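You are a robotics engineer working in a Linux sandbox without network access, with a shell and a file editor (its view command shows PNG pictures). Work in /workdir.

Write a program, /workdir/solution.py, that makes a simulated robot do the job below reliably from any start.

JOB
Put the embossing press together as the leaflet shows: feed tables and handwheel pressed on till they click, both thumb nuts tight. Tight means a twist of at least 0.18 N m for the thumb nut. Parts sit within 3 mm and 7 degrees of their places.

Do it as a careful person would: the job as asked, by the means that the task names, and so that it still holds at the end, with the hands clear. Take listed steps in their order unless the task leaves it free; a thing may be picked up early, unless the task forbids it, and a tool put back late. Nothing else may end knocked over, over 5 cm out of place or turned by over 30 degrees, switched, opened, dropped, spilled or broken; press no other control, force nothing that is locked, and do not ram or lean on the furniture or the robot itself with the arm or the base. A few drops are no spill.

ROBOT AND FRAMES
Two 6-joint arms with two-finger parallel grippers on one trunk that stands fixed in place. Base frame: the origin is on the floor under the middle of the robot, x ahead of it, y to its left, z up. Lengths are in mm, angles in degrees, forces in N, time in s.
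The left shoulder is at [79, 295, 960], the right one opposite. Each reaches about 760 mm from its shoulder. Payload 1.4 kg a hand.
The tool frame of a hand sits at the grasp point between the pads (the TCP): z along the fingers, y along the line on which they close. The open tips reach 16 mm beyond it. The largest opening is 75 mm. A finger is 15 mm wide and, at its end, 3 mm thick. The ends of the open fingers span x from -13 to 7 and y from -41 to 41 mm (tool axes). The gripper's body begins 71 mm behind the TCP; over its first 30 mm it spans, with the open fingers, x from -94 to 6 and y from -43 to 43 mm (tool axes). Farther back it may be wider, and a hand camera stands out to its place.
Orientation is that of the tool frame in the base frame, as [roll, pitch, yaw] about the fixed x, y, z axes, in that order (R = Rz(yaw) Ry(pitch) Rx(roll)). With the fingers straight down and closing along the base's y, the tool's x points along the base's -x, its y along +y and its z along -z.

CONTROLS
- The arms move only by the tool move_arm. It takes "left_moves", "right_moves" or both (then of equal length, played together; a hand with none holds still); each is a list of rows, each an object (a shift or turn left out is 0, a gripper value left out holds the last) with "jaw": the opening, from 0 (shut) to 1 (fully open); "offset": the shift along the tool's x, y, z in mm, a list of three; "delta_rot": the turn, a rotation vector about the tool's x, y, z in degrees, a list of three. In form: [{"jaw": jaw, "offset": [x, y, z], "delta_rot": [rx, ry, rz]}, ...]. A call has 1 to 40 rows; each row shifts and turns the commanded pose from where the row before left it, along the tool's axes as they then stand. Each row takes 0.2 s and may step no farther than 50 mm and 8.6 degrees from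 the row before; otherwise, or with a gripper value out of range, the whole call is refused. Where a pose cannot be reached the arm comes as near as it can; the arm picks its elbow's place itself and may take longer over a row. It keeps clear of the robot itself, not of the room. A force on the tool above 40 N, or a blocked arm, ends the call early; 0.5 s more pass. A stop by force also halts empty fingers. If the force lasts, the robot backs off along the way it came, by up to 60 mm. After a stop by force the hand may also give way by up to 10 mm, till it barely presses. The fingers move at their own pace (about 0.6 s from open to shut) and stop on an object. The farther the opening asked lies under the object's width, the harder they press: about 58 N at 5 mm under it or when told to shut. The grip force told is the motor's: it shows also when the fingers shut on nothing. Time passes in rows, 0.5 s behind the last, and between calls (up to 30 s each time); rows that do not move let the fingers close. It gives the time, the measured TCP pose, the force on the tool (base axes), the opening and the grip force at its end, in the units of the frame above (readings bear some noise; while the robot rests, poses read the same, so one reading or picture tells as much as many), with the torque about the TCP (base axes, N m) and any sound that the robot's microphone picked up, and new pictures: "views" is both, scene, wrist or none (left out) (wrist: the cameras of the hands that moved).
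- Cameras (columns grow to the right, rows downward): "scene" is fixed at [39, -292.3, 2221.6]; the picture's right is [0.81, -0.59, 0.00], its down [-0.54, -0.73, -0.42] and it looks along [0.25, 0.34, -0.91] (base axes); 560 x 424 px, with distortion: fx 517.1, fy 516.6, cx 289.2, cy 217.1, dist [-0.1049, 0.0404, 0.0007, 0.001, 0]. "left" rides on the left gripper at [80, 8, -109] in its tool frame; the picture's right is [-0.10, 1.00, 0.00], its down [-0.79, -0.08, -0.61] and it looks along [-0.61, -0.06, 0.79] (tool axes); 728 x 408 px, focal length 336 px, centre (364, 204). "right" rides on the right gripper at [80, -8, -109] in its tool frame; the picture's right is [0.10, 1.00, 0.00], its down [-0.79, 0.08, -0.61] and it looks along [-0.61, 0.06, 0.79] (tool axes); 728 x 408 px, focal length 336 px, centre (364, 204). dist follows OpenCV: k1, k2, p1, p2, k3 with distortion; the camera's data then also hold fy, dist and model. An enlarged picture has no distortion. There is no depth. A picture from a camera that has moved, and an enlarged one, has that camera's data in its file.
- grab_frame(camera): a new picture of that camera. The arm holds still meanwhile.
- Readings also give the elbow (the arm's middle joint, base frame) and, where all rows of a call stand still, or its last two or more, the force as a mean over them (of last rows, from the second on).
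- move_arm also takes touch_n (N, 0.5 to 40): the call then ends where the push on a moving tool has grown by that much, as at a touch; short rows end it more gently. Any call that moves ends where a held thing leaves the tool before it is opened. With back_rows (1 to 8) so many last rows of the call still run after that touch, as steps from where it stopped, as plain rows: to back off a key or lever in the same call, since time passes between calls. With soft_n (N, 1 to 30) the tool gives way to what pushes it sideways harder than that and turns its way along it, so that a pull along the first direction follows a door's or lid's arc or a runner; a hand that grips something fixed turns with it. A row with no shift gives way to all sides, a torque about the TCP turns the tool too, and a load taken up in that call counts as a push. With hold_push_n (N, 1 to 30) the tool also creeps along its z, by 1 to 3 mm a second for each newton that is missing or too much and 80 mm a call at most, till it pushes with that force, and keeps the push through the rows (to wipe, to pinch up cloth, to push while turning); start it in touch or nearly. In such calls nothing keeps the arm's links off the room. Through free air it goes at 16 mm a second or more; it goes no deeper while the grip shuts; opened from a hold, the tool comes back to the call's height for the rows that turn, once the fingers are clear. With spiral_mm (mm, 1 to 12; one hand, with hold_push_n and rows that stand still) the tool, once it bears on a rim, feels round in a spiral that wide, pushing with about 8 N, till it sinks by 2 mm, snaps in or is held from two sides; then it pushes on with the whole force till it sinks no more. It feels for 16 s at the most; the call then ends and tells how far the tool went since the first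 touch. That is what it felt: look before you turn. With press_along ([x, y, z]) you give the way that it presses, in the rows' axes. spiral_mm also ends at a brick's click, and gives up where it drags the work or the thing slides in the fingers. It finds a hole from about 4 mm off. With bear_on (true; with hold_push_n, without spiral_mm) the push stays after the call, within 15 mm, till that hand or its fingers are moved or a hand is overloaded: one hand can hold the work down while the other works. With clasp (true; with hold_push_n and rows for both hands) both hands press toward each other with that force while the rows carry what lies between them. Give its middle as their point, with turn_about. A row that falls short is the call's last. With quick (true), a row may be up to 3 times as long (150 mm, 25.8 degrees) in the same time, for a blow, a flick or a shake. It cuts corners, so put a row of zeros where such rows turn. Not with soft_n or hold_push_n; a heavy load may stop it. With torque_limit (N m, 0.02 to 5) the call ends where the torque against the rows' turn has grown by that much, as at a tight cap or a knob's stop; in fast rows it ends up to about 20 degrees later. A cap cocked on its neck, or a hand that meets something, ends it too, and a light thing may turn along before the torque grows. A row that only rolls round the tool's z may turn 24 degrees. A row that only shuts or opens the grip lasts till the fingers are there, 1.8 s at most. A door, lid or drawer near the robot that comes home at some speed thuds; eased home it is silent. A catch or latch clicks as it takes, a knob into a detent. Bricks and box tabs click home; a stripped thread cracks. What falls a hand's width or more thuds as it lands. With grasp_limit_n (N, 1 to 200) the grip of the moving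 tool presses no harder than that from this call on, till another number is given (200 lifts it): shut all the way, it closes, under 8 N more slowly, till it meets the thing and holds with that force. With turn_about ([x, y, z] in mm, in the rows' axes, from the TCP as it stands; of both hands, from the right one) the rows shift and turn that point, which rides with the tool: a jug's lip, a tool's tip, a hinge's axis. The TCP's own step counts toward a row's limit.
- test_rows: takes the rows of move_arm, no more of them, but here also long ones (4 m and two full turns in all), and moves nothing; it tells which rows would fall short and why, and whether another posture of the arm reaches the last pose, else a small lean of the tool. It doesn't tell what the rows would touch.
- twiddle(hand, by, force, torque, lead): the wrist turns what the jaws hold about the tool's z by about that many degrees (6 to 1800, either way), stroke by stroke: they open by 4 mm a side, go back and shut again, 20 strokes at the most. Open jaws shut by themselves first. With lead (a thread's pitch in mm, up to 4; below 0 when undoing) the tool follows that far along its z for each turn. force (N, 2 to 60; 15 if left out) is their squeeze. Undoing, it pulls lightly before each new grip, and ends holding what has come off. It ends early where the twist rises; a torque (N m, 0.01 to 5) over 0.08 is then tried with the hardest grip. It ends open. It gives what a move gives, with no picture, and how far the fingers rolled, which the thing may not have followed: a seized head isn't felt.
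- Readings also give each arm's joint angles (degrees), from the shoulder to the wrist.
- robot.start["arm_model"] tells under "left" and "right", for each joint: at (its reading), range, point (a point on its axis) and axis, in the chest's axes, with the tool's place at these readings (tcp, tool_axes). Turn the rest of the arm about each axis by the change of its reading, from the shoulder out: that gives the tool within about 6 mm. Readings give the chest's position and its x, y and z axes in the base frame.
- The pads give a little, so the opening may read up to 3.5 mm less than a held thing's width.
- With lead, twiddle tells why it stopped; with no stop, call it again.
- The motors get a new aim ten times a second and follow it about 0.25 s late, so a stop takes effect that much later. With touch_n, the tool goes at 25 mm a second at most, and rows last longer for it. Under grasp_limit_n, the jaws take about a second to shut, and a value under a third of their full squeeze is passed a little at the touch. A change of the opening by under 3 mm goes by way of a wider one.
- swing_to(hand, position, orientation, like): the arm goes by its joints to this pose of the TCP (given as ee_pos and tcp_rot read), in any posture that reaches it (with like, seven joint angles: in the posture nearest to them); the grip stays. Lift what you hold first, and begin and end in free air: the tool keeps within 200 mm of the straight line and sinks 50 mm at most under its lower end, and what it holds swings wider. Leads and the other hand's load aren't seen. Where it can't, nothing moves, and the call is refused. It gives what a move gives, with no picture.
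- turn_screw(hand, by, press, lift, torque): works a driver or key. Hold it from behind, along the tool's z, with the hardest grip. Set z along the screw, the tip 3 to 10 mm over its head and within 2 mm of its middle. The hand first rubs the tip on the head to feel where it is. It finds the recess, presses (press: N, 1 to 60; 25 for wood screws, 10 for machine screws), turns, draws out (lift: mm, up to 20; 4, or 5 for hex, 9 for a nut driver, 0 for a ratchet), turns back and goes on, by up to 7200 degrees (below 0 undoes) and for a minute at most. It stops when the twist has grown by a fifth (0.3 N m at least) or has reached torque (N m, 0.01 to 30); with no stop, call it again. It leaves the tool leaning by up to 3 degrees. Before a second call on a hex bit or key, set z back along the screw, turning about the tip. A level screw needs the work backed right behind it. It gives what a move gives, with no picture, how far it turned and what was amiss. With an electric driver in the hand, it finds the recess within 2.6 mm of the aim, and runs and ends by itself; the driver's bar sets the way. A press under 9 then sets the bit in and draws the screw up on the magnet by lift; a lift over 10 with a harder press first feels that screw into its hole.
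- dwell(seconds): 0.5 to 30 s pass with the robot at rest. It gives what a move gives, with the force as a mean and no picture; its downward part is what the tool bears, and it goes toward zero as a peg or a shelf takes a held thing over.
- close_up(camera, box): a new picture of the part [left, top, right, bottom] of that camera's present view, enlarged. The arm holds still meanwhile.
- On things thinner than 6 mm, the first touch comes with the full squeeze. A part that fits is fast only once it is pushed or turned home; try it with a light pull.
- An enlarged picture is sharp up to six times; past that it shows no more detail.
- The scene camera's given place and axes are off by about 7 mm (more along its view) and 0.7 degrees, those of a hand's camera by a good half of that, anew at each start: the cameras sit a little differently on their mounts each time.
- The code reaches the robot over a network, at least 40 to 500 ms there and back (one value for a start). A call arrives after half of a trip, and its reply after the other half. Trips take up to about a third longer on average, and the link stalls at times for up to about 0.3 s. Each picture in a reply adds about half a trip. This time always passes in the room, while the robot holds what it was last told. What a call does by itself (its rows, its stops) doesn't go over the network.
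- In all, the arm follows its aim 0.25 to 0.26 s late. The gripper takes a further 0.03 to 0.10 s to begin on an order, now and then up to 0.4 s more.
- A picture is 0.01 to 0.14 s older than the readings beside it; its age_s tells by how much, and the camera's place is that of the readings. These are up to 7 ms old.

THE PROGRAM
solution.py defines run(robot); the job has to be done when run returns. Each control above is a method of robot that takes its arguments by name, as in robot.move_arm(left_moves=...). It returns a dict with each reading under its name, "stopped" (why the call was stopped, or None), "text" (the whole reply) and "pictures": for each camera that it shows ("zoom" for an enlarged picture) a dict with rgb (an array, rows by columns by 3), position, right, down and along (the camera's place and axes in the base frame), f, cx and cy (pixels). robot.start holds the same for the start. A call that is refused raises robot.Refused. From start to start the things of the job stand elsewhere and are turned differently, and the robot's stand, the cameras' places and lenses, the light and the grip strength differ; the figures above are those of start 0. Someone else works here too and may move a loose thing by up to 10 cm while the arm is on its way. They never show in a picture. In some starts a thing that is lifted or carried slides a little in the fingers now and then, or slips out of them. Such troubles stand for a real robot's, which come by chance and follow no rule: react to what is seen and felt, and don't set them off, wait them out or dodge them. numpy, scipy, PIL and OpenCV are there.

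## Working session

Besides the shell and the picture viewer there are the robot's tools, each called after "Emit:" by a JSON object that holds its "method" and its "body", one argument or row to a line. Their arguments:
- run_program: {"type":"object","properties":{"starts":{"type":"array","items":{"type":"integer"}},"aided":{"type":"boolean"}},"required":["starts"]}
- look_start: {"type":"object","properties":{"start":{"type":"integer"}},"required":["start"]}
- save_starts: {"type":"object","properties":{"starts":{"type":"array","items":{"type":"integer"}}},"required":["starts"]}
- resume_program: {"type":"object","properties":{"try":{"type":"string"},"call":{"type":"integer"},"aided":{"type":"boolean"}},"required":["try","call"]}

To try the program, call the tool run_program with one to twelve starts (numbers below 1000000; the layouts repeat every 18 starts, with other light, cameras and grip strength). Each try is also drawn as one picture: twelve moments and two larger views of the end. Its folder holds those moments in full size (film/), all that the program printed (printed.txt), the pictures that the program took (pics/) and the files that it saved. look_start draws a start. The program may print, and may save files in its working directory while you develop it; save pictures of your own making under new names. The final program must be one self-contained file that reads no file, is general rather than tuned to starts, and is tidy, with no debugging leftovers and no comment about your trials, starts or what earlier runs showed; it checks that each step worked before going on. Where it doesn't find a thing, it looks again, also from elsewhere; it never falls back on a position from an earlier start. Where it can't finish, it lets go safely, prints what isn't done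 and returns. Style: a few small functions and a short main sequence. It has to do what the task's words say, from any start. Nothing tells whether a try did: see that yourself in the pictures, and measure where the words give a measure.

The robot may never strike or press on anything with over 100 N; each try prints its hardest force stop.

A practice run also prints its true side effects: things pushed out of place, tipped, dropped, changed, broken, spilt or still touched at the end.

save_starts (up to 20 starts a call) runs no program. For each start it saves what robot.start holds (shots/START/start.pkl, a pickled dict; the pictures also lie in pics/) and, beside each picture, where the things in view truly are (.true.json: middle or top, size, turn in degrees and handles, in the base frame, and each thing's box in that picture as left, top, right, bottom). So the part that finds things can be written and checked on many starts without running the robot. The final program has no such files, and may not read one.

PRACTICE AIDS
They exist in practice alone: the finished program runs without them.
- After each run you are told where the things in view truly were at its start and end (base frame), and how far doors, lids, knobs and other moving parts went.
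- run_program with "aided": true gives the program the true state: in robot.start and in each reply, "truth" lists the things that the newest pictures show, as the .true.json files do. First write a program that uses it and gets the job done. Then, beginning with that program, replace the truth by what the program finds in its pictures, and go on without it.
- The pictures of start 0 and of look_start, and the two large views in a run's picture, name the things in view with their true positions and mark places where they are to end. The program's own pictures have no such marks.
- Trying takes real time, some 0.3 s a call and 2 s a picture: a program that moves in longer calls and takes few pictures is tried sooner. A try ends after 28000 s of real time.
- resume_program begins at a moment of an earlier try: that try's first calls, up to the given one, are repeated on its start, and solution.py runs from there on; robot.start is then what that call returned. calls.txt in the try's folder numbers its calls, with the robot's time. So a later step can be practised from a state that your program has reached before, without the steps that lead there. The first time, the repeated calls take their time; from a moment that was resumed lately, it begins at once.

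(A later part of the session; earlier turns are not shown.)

```bash
cd /workdir && cat src/50_plan.py src/60_scene.py
```

```text
# ---------------------------------------------------------------- choosing grasps

@dataclass
class Kind:
    """How a kind of part is held and put in. Heights count from its seat, along the way in."""
    widths: dict        # by the yaw of the fingers' closing line, 0 for the part's y
    centres: list       # the points that the pads may close on
    shifts: tuple       # of the grasp, across the closing line
    stances: list       # turns that leave the part looking the same
    entry: float = 0    # where it first meets the press
    sunk: float = 0     # where it is surely in
    release: float = 0  # where the fingers let go
    weight: float = 0   # N
    slack: float = 7    # by how much the fingers open to let go
    roll: float = 0     # where the wrist had best stand at the seat, to turn it from there
    way: tuple = (0, 0, 1)
    comfort: float = 13         # the cost of a move from which it is better laid down and taken anew
    skews: tuple = (0,)         # by how much the closing fingers may have to swivel it
    twists: tuple = (LEVEL,)    # the turns with which it may be found in its seat
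    tilts: tuple = (-50, 50)    # of the grasps with which it hangs well and the camera sees it go in


HALF_TURNS = [np.eye(4), turn("z", 180)]
ROLLS = [turn("x", a) for a in (0, 12, -12, 24, -24)]
KINDS = {
    "frame": Kind({90: 11.9}, [(50, 0, 57), (-50, 0, 57)], (0,), [np.eye(4)], weight=15.8, slack=20, tilts=(-40, 40)),
    "table": Kind({0: 40, 90: 58}, [(0, 0, 2)], (0, 9, -9), HALF_TURNS, 4.5, 2.8, slack=12),
    "steel": Kind({0: 28}, [(0, 0, 1.5)], (0, -10, 10, 20), ROLLS, 54, 45, 21, 2.5, comfort=26),
    "block": Kind({90: 21, 0: 20}, [(0, 0, 2), (0, 0, 4.5)], (0,),
                  [a @ b for a in HALF_TURNS for b in (np.eye(4), turn("x", 180))], 42, 38.5, 6.5,
                  twists=[turn("y", a) for a in (0, 8, -8)]),
    "brass": Kind({0: 28}, [(0, 0, 0)], (0, -10, 10, 20), [a @ b for a in HALF_TURNS for b in ROLLS], 25, 16, -1, 2.3, comfort=26),
    "bridge": Kind({0: 43.8}, [(0, 0, 5)], (0,), HALF_TURNS, 19, 15, weight=1.2, skews=(0, 20, -20), tilts=(0, 40)),
    "nut": Kind({0: 27}, [(0, 0, 1), (0, 0, 3.5)], (0,), [turn("z", a) for a in range(0, 360, 30)], 10, 8.2, 4,
                slack=17, roll=-85, twists=[turn("z", a) for a in (0, 10, 20)], tilts=(-20, 10)),
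    "wheel": Kind({0: 47}, [(0, 0, 0)], (0,), [turn("x", a) for a in np.arange(0, 360, 22.5)], 12, 6, slack=14, way=(1, 0, 0)),
}
PAD_CENTRE = 9      # mm ahead of the TCP
TURNING_GRIP = turn("y", -15) @ DOWN @ shift(z=-11.3)    # on a nut; it puts the wrist right over the stud
HOVER = 42          # mm over a grasp, where the hand takes its last look


@dataclass(eq=False)
class Part:
    kind: str
    T: np.ndarray
    grip: np.ndarray = None     # its pose in the tool's axes while a hand holds it
    seat: np.ndarray = None     # its pose in the frame's axes once it is in
    laid: int = 0               # how often it has been laid down

    @property
    def shape(self):
        return SHAPES[self.kind]


@dataclass
class Grasp:
    T: np.ndarray       # the tool in the part's axes
    width: float
    tilt: float = 0
    skew: float = 0
    cost: float = 0

    @property
    def opening(self):
        return min(75, self.width + 14 + abs(self.skew) // 2)

    @property
    def take(self):
        """The tool in the part's axes before the fingers close."""
        return turn("z", self.skew) @ self.T


@dataclass
class Move:
    """Which hand takes a part how, from which pose to which."""
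    cost: float = np.inf
    hand: Hand = None
    part: Part = None
    grasp: Grasp = None
    start: np.ndarray = None
    goal: np.ndarray = None
    seat: np.ndarray = None     # the goal in the frame's axes, if it is a seat


@lru_cache(None)
def grasps(name):
    kind = KINDS[name]
    return [Grasp(pose(centre) @ turn("z", yaw + side) @ shift(-forward) @ turn("y", tilt) @ DOWN @ shift(z=-PAD_CENTRE),
                  width, tilt, skew, abs(forward) / 15 + abs(skew) / 4 + (centre[2] - kind.centres[0][2]) * 0.8)
            for (yaw, width), centre, side, forward, tilt, skew
            in product(kind.widths.items(), kind.centres, (0, 180), kind.shifts, range(-180, 180, 10), kind.skews)]


def working_grasps(name):
    low, high = KINDS[name].tilts
    return [grasp for grasp in grasps(name) if low <= grasp.tilt <= high and (name != "block" or grasp.width > 20)]


def stroke(hand, nut):
    """The longest run of tool poses, clockwise round a nut, that a hand reaches."""
    tools = np.array([nut @ turn("z", -yaw) @ TURNING_GRIP for yaw in np.arange(0, 720, 7.5)])
    runs = np.flatnonzero(np.diff(np.r_[False, hand.margin(tools) > 4, False])).reshape(-1, 2)
    return max((list(tools[first:last]) for first, last in runs), key=len, default=[])


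def strain(hand, tools, lifts, roll=0):
    """What it costs an arm to take each of these poses and to lift it; infinite where it can't."""
    poses = np.array([pose(lift) @ tools for lift in lifts])
    margin, least = (hand.margin(poses, limits).min(0) for limits in (LIMITS, STRETCHED))
    lean = np.degrees(np.arccos(-tools[..., 2, 2].clip(-1, 1)))
    cost = ((16 - margin).clip(min=0) / 8) ** 2 + (lean / 28) ** 2 + 3 * abs(tools[..., 2, 1])
    cost += ((hand.solve(tools)[..., 5] - roll) / (35 if roll else 150)) ** 2
    return np.where((least < 3) | (lean > 65), np.inf, cost)


def crowding(hand, poses, openings, obstacles):
    """What it costs a hand to pass these poses among the obstacles; infinite if it can't."""
    room = 7
    for T in poses:
        room = clearance(gripper_shape(*openings, whole=True), T, obstacles, room)
        if room < 0 or hand.meets_trunk(T):
            return np.inf
    return ((7 - room) / 2.5) ** 2 + 4 * max(0, 1.5 - room)


def roomiest(hand, tools, costs, limit, lifts, openings, obstacles):
    """Of these tool poses, the one that costs least with its crowding, if under the limit."""
    choice = np.inf, None
    for k in np.argsort(costs)[:12]:
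        if costs[k] < min(limit, choice[0]):
            poses = [moved(tools[k], lift) for lift in lifts]
            poses.append(hand.raised(poses[-1], poses[-1][2, 3] + 45))
            choice = min(choice, (costs[k] + crowding(hand, poses, openings, obstacles), k), key=lambda c: c[0])
    return choice


def plan_move(part, choices, goals, prices, lifts, obstacles, limit=np.inf, roll=0):
    """The cheapest way to take a part, by one of these grasps, to one of these goals. Each hand has its prices for the goals."""
    kind, goals, takeoff, options = KINDS[part.kind], np.reshape(goals, (-1, 4, 4)), [0 * UP, 18 * UP, HOVER * UP], []
    starts, tools = part.T @ np.array(kind.stances), np.array([grasp.T for grasp in choices])[:, None]
    for hand, price in prices.items() if len(goals) else ():
        picks = strain(hand, starts @ np.array([grasp.take for grasp in choices])[:, None], takeoff)
        usable = np.flatnonzero(picks.min(1) < limit)
        costs = strain(hand, goals @ tools[usable], lifts, roll) + price
        for twist in (-roll, -2 * roll) if roll else ():
            costs += 8 * (hand.margin(goals @ turn("z", -twist) @ tools[usable], STRETCHED) < 8)
        for k, there in zip(usable, costs):
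            options.append((choices[k].cost + picks[k].min() + there.min(), hand, choices[k], picks[k], there))
    move = Move()
    for least, hand, grasp, here, there in sorted(options, key=lambda option: option[0]):
        spare = min(limit, move.cost) - grasp.cost
        if least - grasp.cost >= spare:
            break
        b, goal = roomiest(hand, goals @ grasp.T, there, spare - here.min(), lifts,
                           (grasp.width, grasp.width + kind.slack), obstacles)
        if b < spare:
            a, start = roomiest(hand, starts @ grasp.take, here, spare - b, takeoff, (grasp.width, grasp.opening), obstacles)
            if a + b < spare:
                move = Move(grasp.cost + a + b, hand, part, grasp, starts[start], goals[goal])
    return move


# ---------------------------------------------------------------- what is where

KIT = {"bridge": 1, "wheel": 1, "brass": 1, "table": 2, "steel": 1, "nut": 2, "block": 2}
CRADLED = ("bridge", "wheel", "brass", "steel")
WORKPLACE = np.array([440, 0, BOARD_HEIGHT])    # in front of the robot
STATIONS = [(0, -10, 150, 0), (1, -10, -210, 0), (1, 20, -120, 70), (0, 20, 120, -70), (1, -60, -30, 0), (0, -60, 0, 0),
            (1, 20, -280, -60), (0, 0, 220, 50), (1, 60, -200, 100), (0, 60, 0, -100)]   # hand, x and y on the board, yaw


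class Scene:
    """The hands, and all that they have found."""

    def __init__(self, robot):
        self.hands = [Hand(robot, side) for side in ("left", "right")]
        self.board, self.frame, self.press = Part("board", None), Part("frame", None), SHAPES["frame"]
        self.loose, self.seated, self.rests, self.sightings = [], [], [], []
        self.job = self.trouble = None      # the fitting under way, and what has yet to be mended
        self.vain = 0                       # searches in a row that left a part missing

    @property
    def aside(self):
        """A search that failed is repeated from places that differ by so many mm and degrees."""
        return 25 * ((self.vain + 1) % 3 - 1)

    def things(self, but=None):
        """The (shape, pose) of all that stands on the table."""
        parts = [part for part in (self.frame, *self.loose) if part is not but and part.grip is None and part.T is not None]
        seated = [(part.shape, self.frame.T @ part.seat) for part in self.seated if but is not self.frame]
        return [(part.shape, part.T) for part in parts] + seated

    def obstacles(self, but=None):
        return [(SHAPES[name], self.board.T) for name in ("bench", "board", "leaflet")] + self.things(but)

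    def missing(self, kind):
        return KIT[kind] - sum(part.kind == kind for part in self.loose + self.seated)

    def seat(self, part, seat):
        part.seat = seat
        self.loose.remove(part)
        self.seated.append(part)
        self.press = joined([(self.frame.shape, np.eye(4))] + [(part.shape, part.seat) for part in self.seated])

    def forget(self, part):
        if part in self.loose and part.grip is None:
            self.loose.remove(part)
            self.job = None

    def make_way_for(self, hand):
        self.hands[hand is self.hands[0]].park()

    def visit(self, hand, target, yaw=0, distance=400):
        """Bring a hand's camera to bear on a place; tells whether it could."""
        T = hand.viewpoint(np.array(target, float), yaw, distance)
        if T is not None:
            self.make_way_for(hand)
            hand.travel(T)
        return T is not None

    def survey(self):
        """Find the board and the frame, and learn from them how far the arms misread."""
        front = sum(self.calibrate(hand) for hand in self.hands)
        if not front:
            self.board.T, self.frame.T, self.sightings, self.vain = None, None, [], self.vain + 1
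            for hand in self.hands:
                hand.bias = np.zeros(6)
            raise Trouble("the press frame was not found")
        if front < 0:
            self.frame.T = self.frame.T @ turn("z", 180)
        return True

    def take_stock(self):
        self.search()
        self.rests += [(part.shape, part.T) for part in self.loose if part.kind in CRADLED]
        return True

    def calibrate(self, hand):
        """Look at the board and the frame from several sides. Gives the evidence for the frame's front."""
        for x, y, yaw in ((0, 60, 0), (60, -60, 0), (-60, 120, -40), (0, 0, 40)):
            middle = WORKPLACE if self.board.T is None else self.board.T[:3, 3]
            if self.visit(hand, middle + [x + self.aside, y * hand.sign, 0], yaw * hand.sign + self.aside, 450):
                found = spot_board(hand.look())
                near = self.board.T is None or apart(found.T, self.board.T)[0] < 90
                if found.score > 0.4 and found.count > 190 and near and abs(found.T[2, 3] - BOARD_HEIGHT) < 50:
                    self.learn(hand, self.board, found)
                    if self.frame.T is not None or self.find_press(hand):
                        break
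        evidence = 0
        for yaw in (-10, -95) if self.frame.T is not None else ():
            if self.visit(hand, self.frame.T[:3, 3] + 30 * UP, yaw * hand.sign + self.aside, 290):
                view, found = self.sight_press(hand, 30)
                if found.score > SURE + 0.05:
                    evidence += lettering(view, found.T)
                    self.learn(hand, self.frame, found)
        return evidence

    def learn(self, hand, landmark, found):
        """Add a sighting, and adjust the joints' biases and the landmarks to all sightings."""
        spread = np.linalg.inv(found.weight / 12 + np.eye(6) * 1e-4) + np.diag(np.repeat([1.5, np.radians(0.4)], 3) ** 2)
        self.sightings.append((hand, hand.q, landmark, inv(hand.pose) @ found.T, np.linalg.cholesky(np.linalg.inv(spread)).T))
        if landmark.T is None:
            landmark.T = found.T
        marks = [mark for mark in (self.board, self.frame) if mark.T is not None]

        def unpack(x):
            x = x.reshape(-1, 6)
            return dict(zip(self.hands, x)), {mark: nudge(mark.T, step) for mark, step in zip(marks, x[2:])}

        def misfit(x):
            bias, at = unpack(x)
            errors = [root @ gap(tool_pose(q + bias[arm], arm.shoulder) @ seen, at[mark]) for arm, q, mark, seen, root in self.sightings]
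            level = [(at[mark][2] - [0, 0, 1, BOARD_HEIGHT]) / [tilt, tilt, 1, 2] for mark, tilt in zip(marks, (0.001, 0.03))]
            return np.concatenate(errors + level + [bias[arm] / [1, 1, 1, 3, 3, 3] for arm in self.hands])

        start = np.concatenate([arm.bias for arm in self.hands] + [np.zeros(6)] * len(marks))
        bias, at = unpack(least_squares(misfit, start, x_scale="jac", max_nfev=12).x)
        for arm in self.hands:
            arm.bias = bias[arm]
        for mark in marks:
            mark.T = at[mark]

    def sight_press(self, hand, reach, focus=None):
        """A picture of the press, and its fit near where it is expected."""
        view = hand.look(apply(self.frame.T, self.press.corners if focus is None else focus), 10 + reach)
        hiding = [(part.shape, hand.pose @ part.grip) for part in self.loose if part is hand.held]
        return view, locate(view, self.press, self.frame.T, reach, hiding)

    def find_press(self, hand):
        """Search the hand's view for the press; tells whether it is there."""
        for place in blobs(hand.look(), "frame", self.board.T, (), 2):
            view = hand.look(place + box(-90, 90, -90, 90, -25, 70), 0)
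            found = refit(view, self.press, recognise(view, "frame", self.press, place, self.board.T, ()).T)
            if found.score > SURE + 0.05:
                flipped = self.frame.T is not None and found.T[:3, 0] @ self.frame.T[:3, 0] < 0
                self.frame.T = found.T @ turn("z", 180 * flipped)
                return True
        return False

    def search(self, near=None):
        """Look from one place after another until no part is missing, and again from close by where there is doubt."""
        aside = self.aside
        stations = [(self.hands[k], apply(self.board.T, (x + aside, y - aside, 0)), yaw + aside) for k, x, y, yaw in STATIONS]
        if near is not None:
            stations.insert(0, (self.hands[int(near[1] < 0)], [*near[:2], BOARD_HEIGHT], aside))
        doubts, checked = [], []
        for k, (hand, target, yaw) in enumerate(stations):
            if any(map(self.missing, KIT)) and self.visit(hand, target, yaw):
                doubts += self.scan(hand)
            least = 0.3 if k == len(stations) - 1 else 0.45 if k > 3 else 0.65 if k else 1
            for trust, place, kind in sorted(doubts, key=lambda doubt: -doubt[0]):
                new = all(kind != other or np.linalg.norm(place - there) > 30 for other, there in checked)
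                if least < trust < 1 and new and self.missing(kind):
                    checked.append((kind, place))
                    self.look_closer(kind, place)
        self.vain = (self.vain + 1) * any(map(self.missing, KIT))

    def scan(self, hand):
        """Examine all that has the colour of a missing part in a hand's view."""
        wide = hand.look()
        doubts = [(*self.examine(hand, wide, kind, place, 1), kind)
                  for kind in KIT for place in blobs(wide, kind, self.board.T, self.things(), 8) if self.missing(kind)]
        self.rests += [(SHAPES["rest"], shift(*place[:2], BOARD_HEIGHT))
                       for place in blobs(wide, "rest", self.board.T, self.things() + self.rests, 4)]
        return doubts

    def look_closer(self, kind, place):
        hands, enough = self.hands[::1 if place[1] > 0 else -1], max(0.6, 0.8 - 0.07 * self.vain)
        for hand, yaw in product(hands, (0, -70)):
            if self.visit(hand, place, yaw * hand.sign, 290):
                trust, place = self.examine(hand, hand.look(), kind, place, enough)
                if not 0.4 < trust < enough or yaw:
                    return

    def examine(self, hand, wide, kind, place, enough):
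        """Look at a place enlarged, and take note of a part that is clearly there. Gives the trust in it and its place."""
        shape, known = SHAPES[kind], self.things() + [(SHAPES["trunk"], LEVEL)]
        view = hand.look(place + box(-1, 1, -1, 1, -0.3, 0.3) * (shape.radius + 10), 5)
        found = recognise(view, kind, shape, place, self.board.T, known)
        hanging = floor_gap(shape, found.T, self.board.T)
        T = raised_along_sight(view, found.T, -hanging)
        if abs(hanging) > 22 or clearance(shape, T, self.things(), 1) < -3:
            return 0, place
        trust = belief(view, kind, found, known, board_colour(wide, self.board.T))
        if kind == "wheel":
            T, square = cap_outward(view, T)
            trust = trust if square > 0.3 else min(trust, 0.66)
        if trust >= enough:
            self.loose.append(Part(kind, T))
        return trust, apply(T, shape.middle)
```

```bash
cd /workdir && cat src/70_handling.py
```

```text
# ---------------------------------------------------------------- picking and placing

def plan_seating(scene, part, seats, limit):
    """The cheapest move of a part straight into one of these seats."""
    kind, frame = KINDS[part.kind], scene.frame.T
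    way, goals = frame[:3, :3] @ kind.way, np.array([frame @ seat @ stance for seat in seats for stance in kind.stances])
    lifts = [way * height for height in (kind.release, kind.release + 12, kind.entry + 14)]
    prices = dict.fromkeys(scene.hands, 0)
    for hand in prices if part.kind == "nut" else ():
        lengths = np.repeat([len(stroke(hand, frame @ seat)) for seat in seats], len(kind.stances))
        prices[hand] = np.where(lengths > 9, ((29 - lengths) / 3) ** 2, np.inf)
    move = plan_move(part, working_grasps(part.kind), goals, prices, lifts, scene.obstacles(part), limit, kind.roll)
    move.seat = move.hand and inv(frame) @ move.goal
    return move


def layings(scene, part, rests=(LEVEL,), others=()):
    """Poses in which a part may be laid on the bare board: some way apart, in front of the robot or toward its own side."""
    taken, side = [*scene.things(part), *scene.rests, *others], 200 * np.sign(part.T[1, 3])
    spots = apply(scene.board.T, list(product(range(-88, 89, 22), range(-264, 265, 22), [0])))
    yaw, poses = heading(scene.frame.T), []
    for aside, rest in product((0, 45, -45, 90), rests):
        T, chosen = lying(part.shape, turn("z", yaw + aside) @ rest, 0), []
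        room = np.array([clearance(part.shape, moved(T, spot), taken, 45) for spot in spots])
        room = np.minimum(room, np.linalg.norm(spots - scene.frame.T[:3, 3], axis=1) - 80 - min(part.shape.half[:2]))
        for y in (0, side) * 3:
            cost = (45 - room).clip(min=0) * 6 + np.linalg.norm(spots[:, :2] - [340, y], axis=1)
            chosen += islice((spots[k] for k in np.argsort(cost)
                              if room[k] > 10 and all(np.linalg.norm(spots[k] - spot) > 50 for spot in chosen)), 1)
        poses += [moved(T, spot) for spot in chosen]
    return [moved(T, -UP * floor_gap(part.shape, T, scene.board.T)) for T in poses]


def plan_staging(scene, part, seats, limit):
    """The cheapest move of a part to a bare place from which it goes in at less than the limit, or failing that onto another side."""
    kind, goals, prices, start = KINDS[part.kind], [], [], part.T
    tips = [LEVEL] + [turn(axis, degrees) for axis in "xy" for degrees in (14, -14) if start[2, 2] < 0.5]
    for part.T in layings(scene, part):
        onward, floor = plan_seating(scene, part, seats, limit).cost, apply(part.T, part.shape.corners)[:, 2].min()
        for tip, stance in product(tips, kind.stances) if onward < np.inf else ():
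            goals.append(moved(lying(part.shape, pose(R=part.T[:3, :3]) @ tip @ stance, floor), [*part.T[:2, 3], 0]))
            prices.append(onward + 3 * (tip is not LEVEL))
    part.T = start
    if start[2, 2] < -0.5:
        sides = layings(scene, part, [turn(axis, degrees) for axis in "xy" for degrees in (100, -100)])
        goals, prices = goals + sides, prices + [40] * len(sides)
    return plan_move(part, grasps(part.kind), goals, dict.fromkeys(scene.hands, prices), [0 * UP, 30 * UP], scene.obstacles(part))


def cheapest(moves):
    return min(moves, key=lambda move: move.cost, default=Move())


def choose(scene, kind, seats):
    """The next move for a part of this kind: straight in if that is comfortable, else by way of the board."""
    parts = [part for part in scene.loose if part.kind == kind]
    if not parts:
        raise Trouble(f"no {kind} was found")
    direct = cheapest(plan_seating(scene, part, seats, np.inf) for part in parts)
    if direct.hand and direct.cost < KINDS[kind].comfort + 8 * direct.part.laid:
        return direct
    staging = cheapest(plan_staging(scene, part, seats, min(18, direct.cost - 5)) for part in parts)
    if not staging.hand and not direct.hand:
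        raise Lost(parts[0], f"no {kind} can be reached")
    return staging if staging.hand else direct


def look_before_picking(scene, move):
    """Measure from close by where a part lies. Small parts may prove to lie on another side than it seemed."""
    part, known = move.part, scene.things(move.part)
    shape = scene.press if part is scene.frame else part.shape
    view = move.hand.look(apply(move.start, shape.corners), 35)
    found = locate(view, shape, move.start, 18, known, (10, 10, 8, 5, 5, 8))
    if shape.radius < 25:
        other = recognise(view, part.kind, shape, found.T[:3, 3], scene.board.T, known)
        if merit(view, shape, other, known) > 1.12 * merit(view, shape, found, known):
            found = other
    if found.score < SURE or merit(view, shape, found, known) < 0.5 * LOOKS[part.kind].clear:
        raise Lost(part, f"the {part.kind} is not where it was")
    part.T = min((found.T @ stance for stance in KINDS[part.kind].stances[:4 * (part.kind == "block") or 1]),
                 key=lambda T: apart(T, move.start)[1])
    distance, degrees = apart(part.T, move.start)
    if distance > 17 or degrees > 14:
        part.T = raised_along_sight(view, part.T, max(0, -floor_gap(shape, part.T, scene.board.T)))
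        raise Trouble(f"the {part.kind} lies otherwise than it seemed")


def pick(scene, move):
    """Take a part and make sure that it is held."""
    hand, part, grasp = move.hand, move.part, move.grasp
    across = (move.start @ grasp.take)[:3, 1]
    way = unit(UP - across * across[2])
    scene.make_way_for(hand)
    hand.descend(moved(move.start @ grasp.take, way * HOVER), grasp.opening)
    look_before_picking(scene, move)
    hand.land(part.T @ grasp.take, 2, way, up=10, side=1, tolerance=2)
    hand.jaws(0)
    if not -3.5 < hand.width - grasp.width < 2:
        hand.jaws(grasp.opening)
        raise Lost(part, f"the fingers missed the {part.kind}")
    part.grip, hand.held, hand.heard = inv(grasp.T), part, ""
    part.grip[[0, 2], 3] = (inv(hand.pose) @ part.T)[[0, 2], 3]
    return way


def lift(hand, way):
    hand.glide([moved(hand.pose, way * 24)], 6)
    hand.rise()


def let_go(hand, opening):
    """Hand the weight over, open, and draw the fingers out straight."""
    part, hand.held = hand.held, None
    part.T, part.grip, here = hand.pose @ part.grip, None, hand.pose
    hand.glide([here] * 3)
    hand.jaws(opening)
    hand.glide([moved(here, UP * 30)], 4)


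def put_down(hand, goal):
    """Set the held part on the board."""
    tool = goal @ inv(hand.held.grip)
    hand.descend(moved(tool, UP * 8))
    hand.glide([moved(tool, -UP * 3)], 2)
    part = hand.held
    let_go(hand, min(75, hand.width + 14))
    part.T, part.laid = goal, part.laid + 1


def lay_down(scene, hand):
    """Set the held part on a bare place, upright if it can be, else the way it hangs."""
    hand.rise()
    part, hanging = hand.held, pose(R=(hand.pose @ hand.held.grip)[:3, :3])
    for rest, stances in ((LEVEL, KINDS[part.kind].stances), (hanging, [LEVEL])):
        goals = np.array([T @ stance for T in layings(scene, part, [rest]) for stance in stances]).reshape(-1, 4, 4)
        tools = goals @ inv(part.grip)
        _, k = roomiest(hand, tools, strain(hand, tools, [0 * UP, 30 * UP]), np.inf, [0 * UP], (round(hand.width) + 14,), scene.obstacles())
        if k is not None:
            return put_down(hand, goals[k])
    put_down(hand, part.T)


def frame_discomfort(scene, T):
    """How awkward it is to work on a frame that stands so. Best it is near both arms and turned toward the right one."""
    middle, *studs = (np.array([np.linalg.norm(point[:2] - hand.shoulder[:2]) for hand in scene.hands])
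                      for point in apply(T, [(0, 0, 0), (50, 13.5, 0), (-50, -13.5, 0)]))
    yaw, costs = heading(T), []
    for price, scales, handiest in ((4, (20, 60), -118), (0, (60, 20), -62)):
        skew = abs((yaw - handiest + 90) % 180 - 90)
        excess = np.r_[(middle - 445) / scales, (np.min(studs, axis=1) - 465) / 12, (350 - T[0, 3]) / 50, (skew - 13) / 13]
        costs.append(price + (excess.clip(min=0) ** 2).sum())
    return min(costs) + (yaw > 0)


def shut_off(scene, part, T):
    """Whether a frame that stands so keeps the hands from a far part."""
    if any(np.linalg.norm(part.T[:2, 3] - hand.shoulder[:2]) < 560 for hand in scene.hands):
        return False
    choices, lifts = grasps(part.kind), [0 * UP, HOVER * UP]
    tools = np.unique([(part.T @ stance @ grasp.take).round(4) + 0 for stance in KINDS[part.kind].stances for grasp in choices], axis=0)
    obstacles = [(SHAPES["bench"], scene.board.T), (SHAPES["berth"], T)]
    return all(roomiest(hand, tools, strain(hand, tools, lifts), np.inf, lifts, (choices[0].opening,), obstacles)[1] is None
               for hand in scene.hands)


def skidding(scene, T, grasp):
    """How the frame is led over a place: eased up, raised against its droop, and tipped so that its feet pass over the board's edge."""
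    tip = 4.5 * np.clip((T[0, 3] - scene.board.T[0, 3]) / 30, -1, 1)
    return shift(*T[:2, 3], BOARD_HEIGHT + 8) @ turn("y", -tip) @ turn("z", heading(T)) @ turn("y", 2.5 * np.sign(grasp.T[0, 3]))


def plan_slide(scene, ignored=()):
    """The cost, the move and the path that bring the frame, which is too heavy to lift, to a handier place, if there is one."""
    frame, fixed = scene.frame, [(SHAPES[name], scene.board.T) for name in ("bench", "board", "leaflet")]
    parts = [(part.shape, part.T) for part in scene.loose if part not in ignored]

    def hindrance(T):
        return 30 * sum(shut_off(scene, part, T) for part in scene.loose if part not in ignored)

    goals = [scene.board.T @ shift(x, y, 0.8) @ turn("z", yaw)
             for x, y, yaw in product(range(-77, 78, 14), range(-168, 169, 14), (-105, -90, -75, -60, -45, 105, 120, 135))]
    costs = [frame_discomfort(scene, T) + np.dot(apart(T, frame.T), (0.004, 0.008)) for T in goals]
    choice = frame_discomfort(scene, frame.T) + hindrance(frame.T) - 1.5, None, None
    least = min(6, clearance(frame.shape, frame.T, parts + scene.rests))
    for k in np.argsort(costs):
        if costs[k] >= choice[0]:
            break
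        room, way = clearance(frame.shape, goals[k], parts + scene.rests, 45), between(frame.T, goals[k], 11, 6)
        cost = costs[k] + ((45 - room) / 16) ** 2
        if (room > 8 and cost < choice[0] - 0.2 and all(clearance(frame.shape, T, parts + scene.rests, 6) >= least for T in way)
                and (cost := cost + hindrance(goals[k])) < choice[0] - 0.2):
            move = plan_move(frame, working_grasps("frame"), goals[k], dict.fromkeys(scene.hands, 0), [0 * UP, 30 * UP], fixed + parts)
            path = move.hand and np.array([skidding(scene, T, move.grasp) for T in [frame.T, *way]])
            if move.hand and move.hand.margin(path @ move.grasp.T).min() > 2:
                choice = cost, move, path
    return choice


def plan_clearing(scene, cost):
    """The move that takes a small part out of the frame's way, if that gains enough against this cost."""
    small = [part for part in scene.loose if part.shape.radius < 25]
    least, slid, _ = plan_slide(scene, small)
    if not small or not slid or least > cost - (4 if scene.seated else 20):
        return Move()
    berth, moves = [(SHAPES["berth"], slid.goal)], []
    for part in small:
        if clearance(part.shape, part.T, berth, 20) < 20 or shut_off(scene, part, slid.goal):
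            goals = [T @ stance for T in layings(scene, part, others=berth) if clearance(part.shape, T, berth, 30) >= 30
                     for stance in KINDS[part.kind].stances]
            prices = dict.fromkeys(scene.hands, [np.linalg.norm(T[:2, 3] - [340, 0]) / 25 + (T[0, 3] - 340) / 15 for T in goals])
            moves.append(plan_move(part, grasps(part.kind), goals, prices, [0 * UP, 30 * UP], scene.obstacles(part)))
    return cheapest(moves)


def set_frame_down(scene, hand):
    """Lower the frame onto the board where it hangs, and let go. The arm stalls when the board takes the weight."""
    T = hand.pose @ scene.frame.grip
    with suppress(Trouble):
        hand.glide([moved(hand.pose, UP * min(0, scene.board.T[2, 3] - 1.5 - T[2, 3]))], 5)
    let_go(hand, hand.width + KINDS["frame"].slack)


def slide_frame(scene, move, path):
    hand = move.hand
    pick(scene, move)
    with suppress(Trouble):
        hand.glide([hand.pose, hand.pose, *(T @ inv(scene.frame.grip) for T in [*path, move.goal])], 12, 7)
    set_frame_down(scene, hand)
    refind_press(scene, hand)


def position_frame(scene):
    """One move toward a place where the arms reach all the frame's seats. Tells whether it stands well enough."""
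    cost, move, path = plan_slide(scene)
    clearing = plan_clearing(scene, cost)
    if clearing.hand:
        lift(clearing.hand, pick(scene, clearing))
        put_down(clearing.hand, clearing.goal)
    elif move:
        slide_frame(scene, move, path)
    return not (clearing.hand or move)


def refind_press(scene, hand):
    """Look for the press where it was, and then all over the board."""
    for arm, yaw, distance in ((hand, 0, 290), *product(scene.hands, (-10, -70), [400])):
        if scene.visit(arm, scene.frame.T[:3, 3] + 30 * UP, yaw * arm.sign, distance):
            found = scene.sight_press(arm, 25)[1]
            if found.score > SURE + 0.05:
                scene.frame.T = found.T
                return
            if scene.find_press(arm):
                return
    raise Trouble("the press was not found")
```

```bash
cd /workdir && cat src/80_fitting.py src/90_main.py; cat dev/e4.py dev/x.sh dev/build.sh dev/sum.sh
```

```text
# ---------------------------------------------------------------- putting parts in

TIGHT = 0.42        # N m as read at the wrist, whose own friction is up to 0.1
LIGHT_GRIP = 8      # N: enough to run a nut down, too little to strip it
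ASIDE = [(0, 0), (1.2, 0), (-1.2, 0), (0, 1.2), (0, -1.2), (2.4, 0), (-2.4, 0), (0, 0)]


class Fitting:
    """A part on its way into its seat."""

    def __init__(self, scene, move):
        self.scene, self.hand, self.part, self.grasp, self.seat = scene, move.hand, move.part, move.grasp, move.seat
        self.kind = KINDS[self.part.kind]
        self.level = 0      # how high over its seat the part stands once it is let go

    @property
    def way(self):
        return self.scene.frame.T[:3, :3] @ self.kind.way

    def place(self, height):
        """The part's pose at a height over its seat."""
        return moved(self.scene.frame.T @ self.seat, self.way * height)

    def tool(self, height):
        return self.place(height) @ inv(self.part.grip)

    def height(self, T=None):
        """How far a pose, or else the held part, is from the seat along the way in."""
        return gap(self.hand.pose @ self.part.grip if T is None else T, self.place(0))[:3] @ self.way

    def slope(self, T):
        return np.degrees(abs(T[:3, 0] @ self.way))

    def gauge(self, reach=5):
        """Measure in one picture how the part sits in the fingers and where the press stands."""
        scene, hand, shape = self.scene, self.hand, self.part.shape
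        press, held, axes = [(scene.press, scene.frame.T)], hand.pose @ self.part.grip, hand.pose[:3, :3]
        view = hand.look(np.vstack([apply(held, shape.corners), apply(scene.frame.T, box(-60, 60, -50, 50, 12, 70))]), reach)
        starts = [(0, 0, 0), (2.5, 2, 0), (-2.5, -2, 0), (2, -2.5, 0), (-2, 2.5, 0)] + [(0, 0, 7), (0, 0, -7)] * (reach > 8)
        found = best(fit(view, shape, nudge(held, np.r_[axes @ (x, 0, z), axes[:, 1] * np.radians(tilt)]), (3, 1, 3, 1.5, 6, 2.5),
                         axes, press, (8, 4, 2, 1.2), expected=held) for x, z, tilt in starts)
        frame = locate(view, scene.press, scene.frame.T, reach, [(shape, found.T)])
        if found.score < 0.4 or frame.score < 0.4:
            raise Trouble(f"the {self.part.kind} can't be made out over the press")
        self.part.grip, scene.frame.T = inv(hand.pose) @ found.T, frame.T

    def approach(self):
        """Bring the part to just short of the press, with a look on the way down."""
        def short():
            return moved(self.tool(self.kind.entry + 13), UP * 25 * (1 - self.way[2]))

        self.hand.travel(self.hand.raised(short()))
        found = self.scene.sight_press(self.hand, 18)[1]
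        if found.score > SURE + 0.05 and found.count > 300:
            self.scene.frame.T = found.T
        self.hand.descend(short())
        self.gauge(18)
        if self.hand.margin(self.tool(self.kind.release), STRETCHED) < 0:
            raise Trouble(f"the {self.part.kind} has shifted in the fingers")

    def hover(self, goal):
        """Come to a pose that depends on the measurements, until these agree."""
        for _ in range(3):
            self.hand.land(goal(), 3, self.way, up=6)
            self.gauge()
            miss = gap(goal(), self.hand.pose)[:3]
            if np.linalg.norm(miss - self.way * (miss @ self.way)) < 1:
                return

    def back_out(self, height):
        self.hand.glide([moved(self.hand.pose, self.way * max(0, height - self.height()))], 4)

    def peck(self):
        """Lower the part lightly, a little to one side each time that it meets the rim. Yields each time that it is in."""
        for ahead, across in ASIDE:
            y = self.hand.pose[:3, 1]
            aside = ahead * np.cross(self.way, y) + across * y
            self.hover(lambda: moved(self.tool(self.kind.entry + 2.5), aside))
            self.hand.glide([moved(self.tool(self.kind.sunk - 3), aside)], 2, push=-1.5 * self.way)
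            if self.height() < self.kind.sunk:
                yield
            self.back_out(self.kind.entry + 3)
        raise Trouble(f"the {self.part.kind} does not go in")

    def press(self):
        """Push harder and harder until it clicks."""
        here = self.hand.pose
        for force in (3, 6, 9, 13, 18):
            if not self.hand.clicked:
                self.hand.glide([here] * 3, push=-force * self.way, rest=1)

    def holds(self):
        """Pull lightly; tells whether the press holds the part."""
        here = self.hand.pose
        self.hand.glide([moved(here, 4 * self.way)], 2, push=1.5 * self.way, rest=1)
        return gap(self.hand.pose, here)[:3] @ self.way < 2.5

    def draw_out(self):
        """Take the held part clear of the press; tells whether it came."""
        if apart(self.hand.pose, self.tool(0))[0] < self.kind.entry + 8:
            if self.hand.clicked or self.holds():
                return False
            self.back_out(self.kind.entry + 13)
        return True

    def release(self):
        self.level = self.height() * (self.part.kind == "nut")
        let_go(self.hand, min(75, self.grasp.width + self.kind.slack))

    def sight(self, reach, doubt=(2, 2, 3, 2, 2, 2), focus=None):
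        """Look at the press and at the part that has been let go in it. Gives its pose if it shows."""
        scene = self.scene
        view, frame = scene.sight_press(self.hand, reach, focus)
        if frame.score > 0.4 and frame.count > 150:
            scene.frame.T = frame.T
        found = best(fit(view, self.part.shape, self.place(self.level + up) @ twist, doubt, screens=[(scene.press, scene.frame.T)])
                     for up, twist in product((0, 3), self.kind.twists))
        return found.T if found.score > 0.4 and found.count > 40 else None

    def sightings(self):
        """The poses in which the part shows, from where the hand is and then from other sides."""
        seen = False
        for yaw in (None, -70, 0, 70):
            if yaw is None or self.scene.visit(self.hand, self.place(0)[:3, 3], yaw * self.hand.sign, 260):
                T = self.sight(5 if apart(self.hand.pose, self.place(0))[0] < 70 else 18)
                if T is not None:
                    self.part.T, seen = T, True
                    yield T
        if not seen:
            raise Lost(self.part, f"the {self.part.kind} is not in the press")


def insert_table(job):
    next(job.peck())
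    job.release()


def click_table(job):
    """Press it home from above with the fingertips."""
    hand = job.hand
    for _ in range(2):
        if not hand.clicked:
            top = moved(job.place(0) @ job.grasp.T, UP * 20.2)
            hand.jaws(6)
            hand.descend(moved(top, UP * 4), tries=2, tolerance=1.5)
            hand.glide([top], 2)
            job.press()
            hand.glide([moved(top, UP * 20)], 4)
    if not hand.clicked:
        next(job.sightings())
        raise Misfit("the feed table does not click")


def insert_roller(job):
    """Lead it in with its near end low, so that its collars find their way between the uprights."""
    def dipped(height, back, degrees=6):
        T = job.place(height)
        near = T[:3, 0] * np.sign(T[:3, 0] @ job.hand.pose[:3, 0])
        end = T[:3, 3] + 43 * near
        return pose(end - back * near) @ spin(np.cross(UP, near) * np.radians(degrees)) @ pose(-end) @ job.tool(height)

    entry = job.kind.entry
    for _ in range(3):
        job.hover(lambda: dipped(entry + 2, 3))
        job.hand.glide([dipped(entry - 8, 3), dipped(entry - 9, -2.5)], 2)
        job.hand.glide([dipped(entry - 20, -2, 4), job.tool(job.kind.release + 1)], 4)
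        job.gauge()
        if job.height() < job.kind.release + 6 and apart(job.hand.pose, job.tool(0))[1] < 4:
            return job.release()
        job.back_out(entry + 6)
    raise Trouble(f"the {job.part.kind} roller does not go in")


def insert_loosely(job):
    """A bearing block or the bridge."""
    for _ in job.peck():
        job.hand.glide([job.tool(job.kind.release)], 4)
        if job.height() < job.kind.release + 4:
            return job.release()


def confirm(job):
    """See that a part that nothing holds sits level in its place."""
    for T in islice(job.sightings(), 2):
        if apart(T, job.place(0))[0] < 3.3 and job.slope(T) < (1.5 if job.part.kind in ("steel", "brass") else 5):
            return
    raise Misfit(f"the {job.part.kind} does not sit right")


def settle_block(job):
    """While it stands cocked on the roller's collar, nudge it outward with the inner finger."""
    hand, outward = job.hand, job.scene.frame.T[:3, 0] * np.sign(job.seat[0, 3])
    for reach in (6, 7, 8):
        if job.slope(next(job.sightings())) < 5:
            break
        tool = job.place(job.kind.release) @ job.grasp.T
        hand.jaws(job.grasp.width + job.kind.slack)
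        hand.descend(tool, tries=2, side=1)
        hand.glide([moved(tool, reach * outward)], 1.5, rest=1)
        hand.glide([tool, moved(tool, 25 * UP)], 3)
    confirm(job)


def start_nut(job):
    """Turn it on its stud until the thread has taken it."""
    hand = job.hand
    for _ in job.peck():
        tools = np.array([job.place(job.height()) @ turn("z", -yaw) @ inv(job.part.grip) for yaw in np.arange(0, 300, 7.5)])
        tools = list(tools[:max(2, np.argmax(hand.margin(tools, STRETCHED) < 5))])
        hand.glide(tools[1:], 20, 8, push=-1.5 * UP, rest=1)
        here = hand.pose
        if job.holds():
            hand.glide([here] * 2)
            job.level = job.height()
            job.part.T, job.part.grip, hand.held = hand.pose @ job.part.grip, None, None
            return
        hand.glide([moved(here, 8 * UP)])
        hand.glide([moved(T, 8 * UP) for T in tools[::-1]], 20, 8)


def wind_back(job):
    """Open, go back to the start of a stroke and look how high the nut stands. Gives the stroke."""
    hand, opening = job.hand, job.grasp.width + job.kind.slack
    if apart(hand.pose, job.place(job.level))[0] > 25:
        job.level = job.height(next(job.sightings()))
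        hand.descend(nut_stroke(job)[0], opening)
    hand.jaws(opening)
    tools = nut_stroke(job)
    hand.glide([T for T in tools[::-1] if hand.solve(T)[5] < hand.q[5]] or tools[:1], 20, 8)
    hand.trim += 0.5 * (hand.solve(tools[0]) - hand.q)
    T = job.sight(8, (0.5, 0.5, 3, 2, 2, 10), apply(job.seat, box(-35, 35, -35, 35, -40, 15)))
    if T is None:
        raise Trouble("the thumb nut does not show on its stud")
    job.level, job.part.T = job.height(T), T
    return nut_stroke(job)


def nut_stroke(job):
    tools = stroke(job.hand, job.place(job.level))
    if len(tools) < 4:
        raise Trouble("the thumb nut is out of reach")
    return tools


def tighten(job):
    """Turn slowly with the full grip; tells whether the twist came up."""
    hand, stud = job.hand, job.place(0)
    hand.jaws(0)
    T, lead = hand.pose, joints(hand.aim, hand.shoulder) - hand.q
    while hand.margin(T, STRETCHED) > 3 and apart(T, hand.pose)[1] < 10:
        degrees = np.clip((TIGHT + 0.05 - hand.torque[2]) / np.radians(STIFFNESS[5] / 1000), 0.7, 2.5)
        T = stud @ turn("z", -degrees) @ inv(stud) @ T
        hand.follow([tool_pose(hand.solve(T) + lead, hand.shoulder)], rest=1)
        if hand.torque[2] > TIGHT:
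            hand.glide([hand.pose] * 2)
            return True
    return False


def drive_nut(job):
    """Run it down with a light grip, stroke by stroke, and tighten it by measure."""
    hand = job.hand
    for _ in range(30):
        before, tools = job.level, wind_back(job)
        hand.glide(tools[:1] * 2)
        if before - job.level > 0.3 or job.level > 2:
            hand.jaws(0, LIGHT_GRIP)
            hand.glide(tools[1:], 20, 8, push=-UP, rest=1)
        elif tighten(job):
            hand.jaws(job.grasp.width + job.kind.slack)
            return hand.glide([moved(hand.pose, 30 * UP)], 4)
    raise Trouble("the thumb nut does not get tight")


def insert_wheel(job):
    """Slide it onto the stub and push until it clicks."""
    for _ in job.peck():
        job.hand.glide([job.tool(0)], 2)
        job.press()
        if job.hand.clicked:
            return job.release()


def confirm_click(job):
    if not job.hand.clicked:
        raise Lost(job.part, f"the {job.part.kind} has not clicked")


# ---------------------------------------------------------------- the job

@dataclass
class Step:
    """A step of the leaflet: `insert` ends with the part let go in the press, `finish` makes sure of it."""
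    title: str
    kind: str
    insert: Callable
    finish: Callable
    seats: list


def both(seat):
    return [seat, turn("z", 180) @ seat]


STEPS = [Step("feed tables", "table", insert_table, click_table, both(shift(0, 37.1, 27.5))),
         Step("steel roller", "steel", insert_roller, confirm, [shift(z=30.2)]),
         Step("bearing blocks", "block", insert_loosely, settle_block, both(shift(50, 0, 44.7))),
         Step("brass roller", "brass", insert_roller, confirm, [shift(z=59.2)]),
         Step("bridge bar", "bridge", insert_loosely, confirm, [shift(z=77.2)]),
         Step("thumb nuts", "nut", start_nut, drive_nut, both(shift(50, 13.5, 95.2))),
         Step("handwheel", "wheel", insert_wheel, confirm_click, [shift(75, 0, 30.2)])]


def free_seats(scene, step):
    return [seat for seat in step.seats if all(apart(seat, part.seat)[0] > 5 for part in scene.seated)]


def install(scene, step):
    """One move: a part goes into a free seat, or to where it can be taken better. Tells whether the step is done."""
    if not scene.job:
        move = choose(scene, step.kind, free_seats(scene, step))
        lift(move.hand, pick(scene, move))
        if move.seat is None:
            put_down(move.hand, move.goal)
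            return False
        scene.job = Fitting(scene, move)
        scene.job.approach()
        step.insert(scene.job)
    step.finish(scene.job)
    scene.seat(scene.job.part, scene.job.seat)
    scene.job = None
    return not free_seats(scene, step)


def free_hand(scene, hand):
    """Let go of whatever a hand holds, where it is safe, and lift the hand clear."""
    hand.note(hand.robot.dwell(seconds=0.5))
    part = hand.held
    if part is scene.frame:
        set_frame_down(scene, hand)
    elif part and hand.empty:
        part.T, part.grip, hand.held = hand.pose @ part.grip, None, None
        if not scene.job or apart(part.T, scene.job.place(0))[0] > 80:
            scene.forget(part)
    elif part and scene.job and not scene.job.draw_out():
        scene.job.release()
    elif part:
        scene.job = None
        lay_down(scene, hand)
    elif hand.squeeze > 3:
        hand.jaws(hand.width + 14)
    hand.rise()


def recover(scene):
    """Get back to a state that is known."""
    trouble, hand = scene.trouble, min(scene.hands, key=lambda hand: hand.parked)
    where = hand.pose[:3, 3]
    if isinstance(trouble, Misfit):
        scene.job = None
    if isinstance(trouble, Lost):
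        scene.forget(trouble.part)
    for arm in scene.hands:
        free_hand(scene, arm)
    if scene.frame.T is not None:
        refind_press(scene, hand)
        scene.search(where)
    scene.trouble = None


def persist(scene, action, tries):
    """Repeat an action until it reports that its work is done, with a recovery after each trouble."""
    for _ in range(tries):
        try:
            if scene.trouble:
                recover(scene)
            if action():
                return True
        except Exception as trouble:
            print(f"Trouble: {trouble}.")
            scene.trouble = trouble
    return False


def withdraw(scene):
    for hand in scene.hands:
        for _ in range(3):
            with suppress(Exception):
                if not hand.parked:
                    free_hand(scene, hand)
                    hand.park()


def run(robot):
    scene, todo = Scene(robot), list(STEPS)
    found = persist(scene, scene.survey, 3) and persist(scene, scene.take_stock, 3)
    while found and todo:
        if todo[0].kind in ("table", "steel"):
            persist(scene, lambda: position_frame(scene), 9)
        if not persist(scene, lambda: install(scene, todo[0]), 14):
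            break
        todo.pop(0)
    withdraw(scene)
    print(f"Not done: {', '.join(step.title for step in todo)}." if todo else "The press is put together.")

@wrap(Hand, "glide")
def _(old, self, goals, step=3, swing=3, push=(0, 0, 0), **k):
    r = old(self, goals, step, swing, push, **k)
    if self.held is SC[0].frame:
        log("      carry miss", six(gap(goals[-1], self.pose)), "lag", six(gap(self.aim, self.read)), "w", self.width)
    return r
def verbose(f):
    def g(job):
        VERBOSE[0] = True
        try: f(job)
        finally: VERBOSE[0] = False
    return g
STEPS[5].insert, STEPS[5].finish = verbose(start_nut), verbose(drive_nut)
@wrap(G, "run")
def _(old, robot):
    import builtins
    G["print"] = lambda *a, **k: None if a[0].startswith("Trouble:") else builtins.print(*a, **k)
    try: old(robot)
    except Exception: log(traceback.format_exc()); print("crash")
#!/bin/bash
# solution.py = whole program + logging + experiment files
cd /workdir; cat src/[0-9]*.py > dev/lib.py; cat dev/lib.py dev/dbg.py "$@" > solution.py; python3 -m py_compile solution.py
#!/bin/bash
# dev/lib.py = library only; solution.py = library + given experiment (or the real main)
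cd /workdir; cat src/[0-8]*.py > dev/lib.py; cat dev/lib.py ${1:-src/90_main.py} > solution.py
#!/bin/bash
# one line per start: events
for d in $(ls -d /workdir/runs/$1_start* | sort -V); do
python3 - $d <<'P'
import sys,re
out=[];t=0
for l in open(sys.argv[1]+'/log.txt'):
    m=re.match(r'\s*(\d+) #(\d+) (.*)',l)
    if not m:
        if 'Error' in l: out.append('CRASH '+l.strip()[:100])
        continue
    t,c,x=m.groups()
    if x.startswith('SEATED'): out.append(x[7:9].upper())
    elif x.startswith('PICK'):
        if 'STAGE' in x: out.append('>'+x[5:7])
    elif x.startswith('TROUBLE'): out.append(f'[#{c} '+re.sub(r'the |stopped in row \d+ \(\w+ hand\): |; .*','',x[8:].split(' | ')[0])[:48]+']')
    elif x.startswith('CLOSER'): out.append('?'+x[7:9])
    elif 'heard' in x and re.search('thud|crack|pop',x): out.append('!'+re.search('thud|crack|pop',x).group(0)+'#'+c)
print(sys.argv[1].split('start')[1],f'{t}s',' '.join(out))
P
done
```

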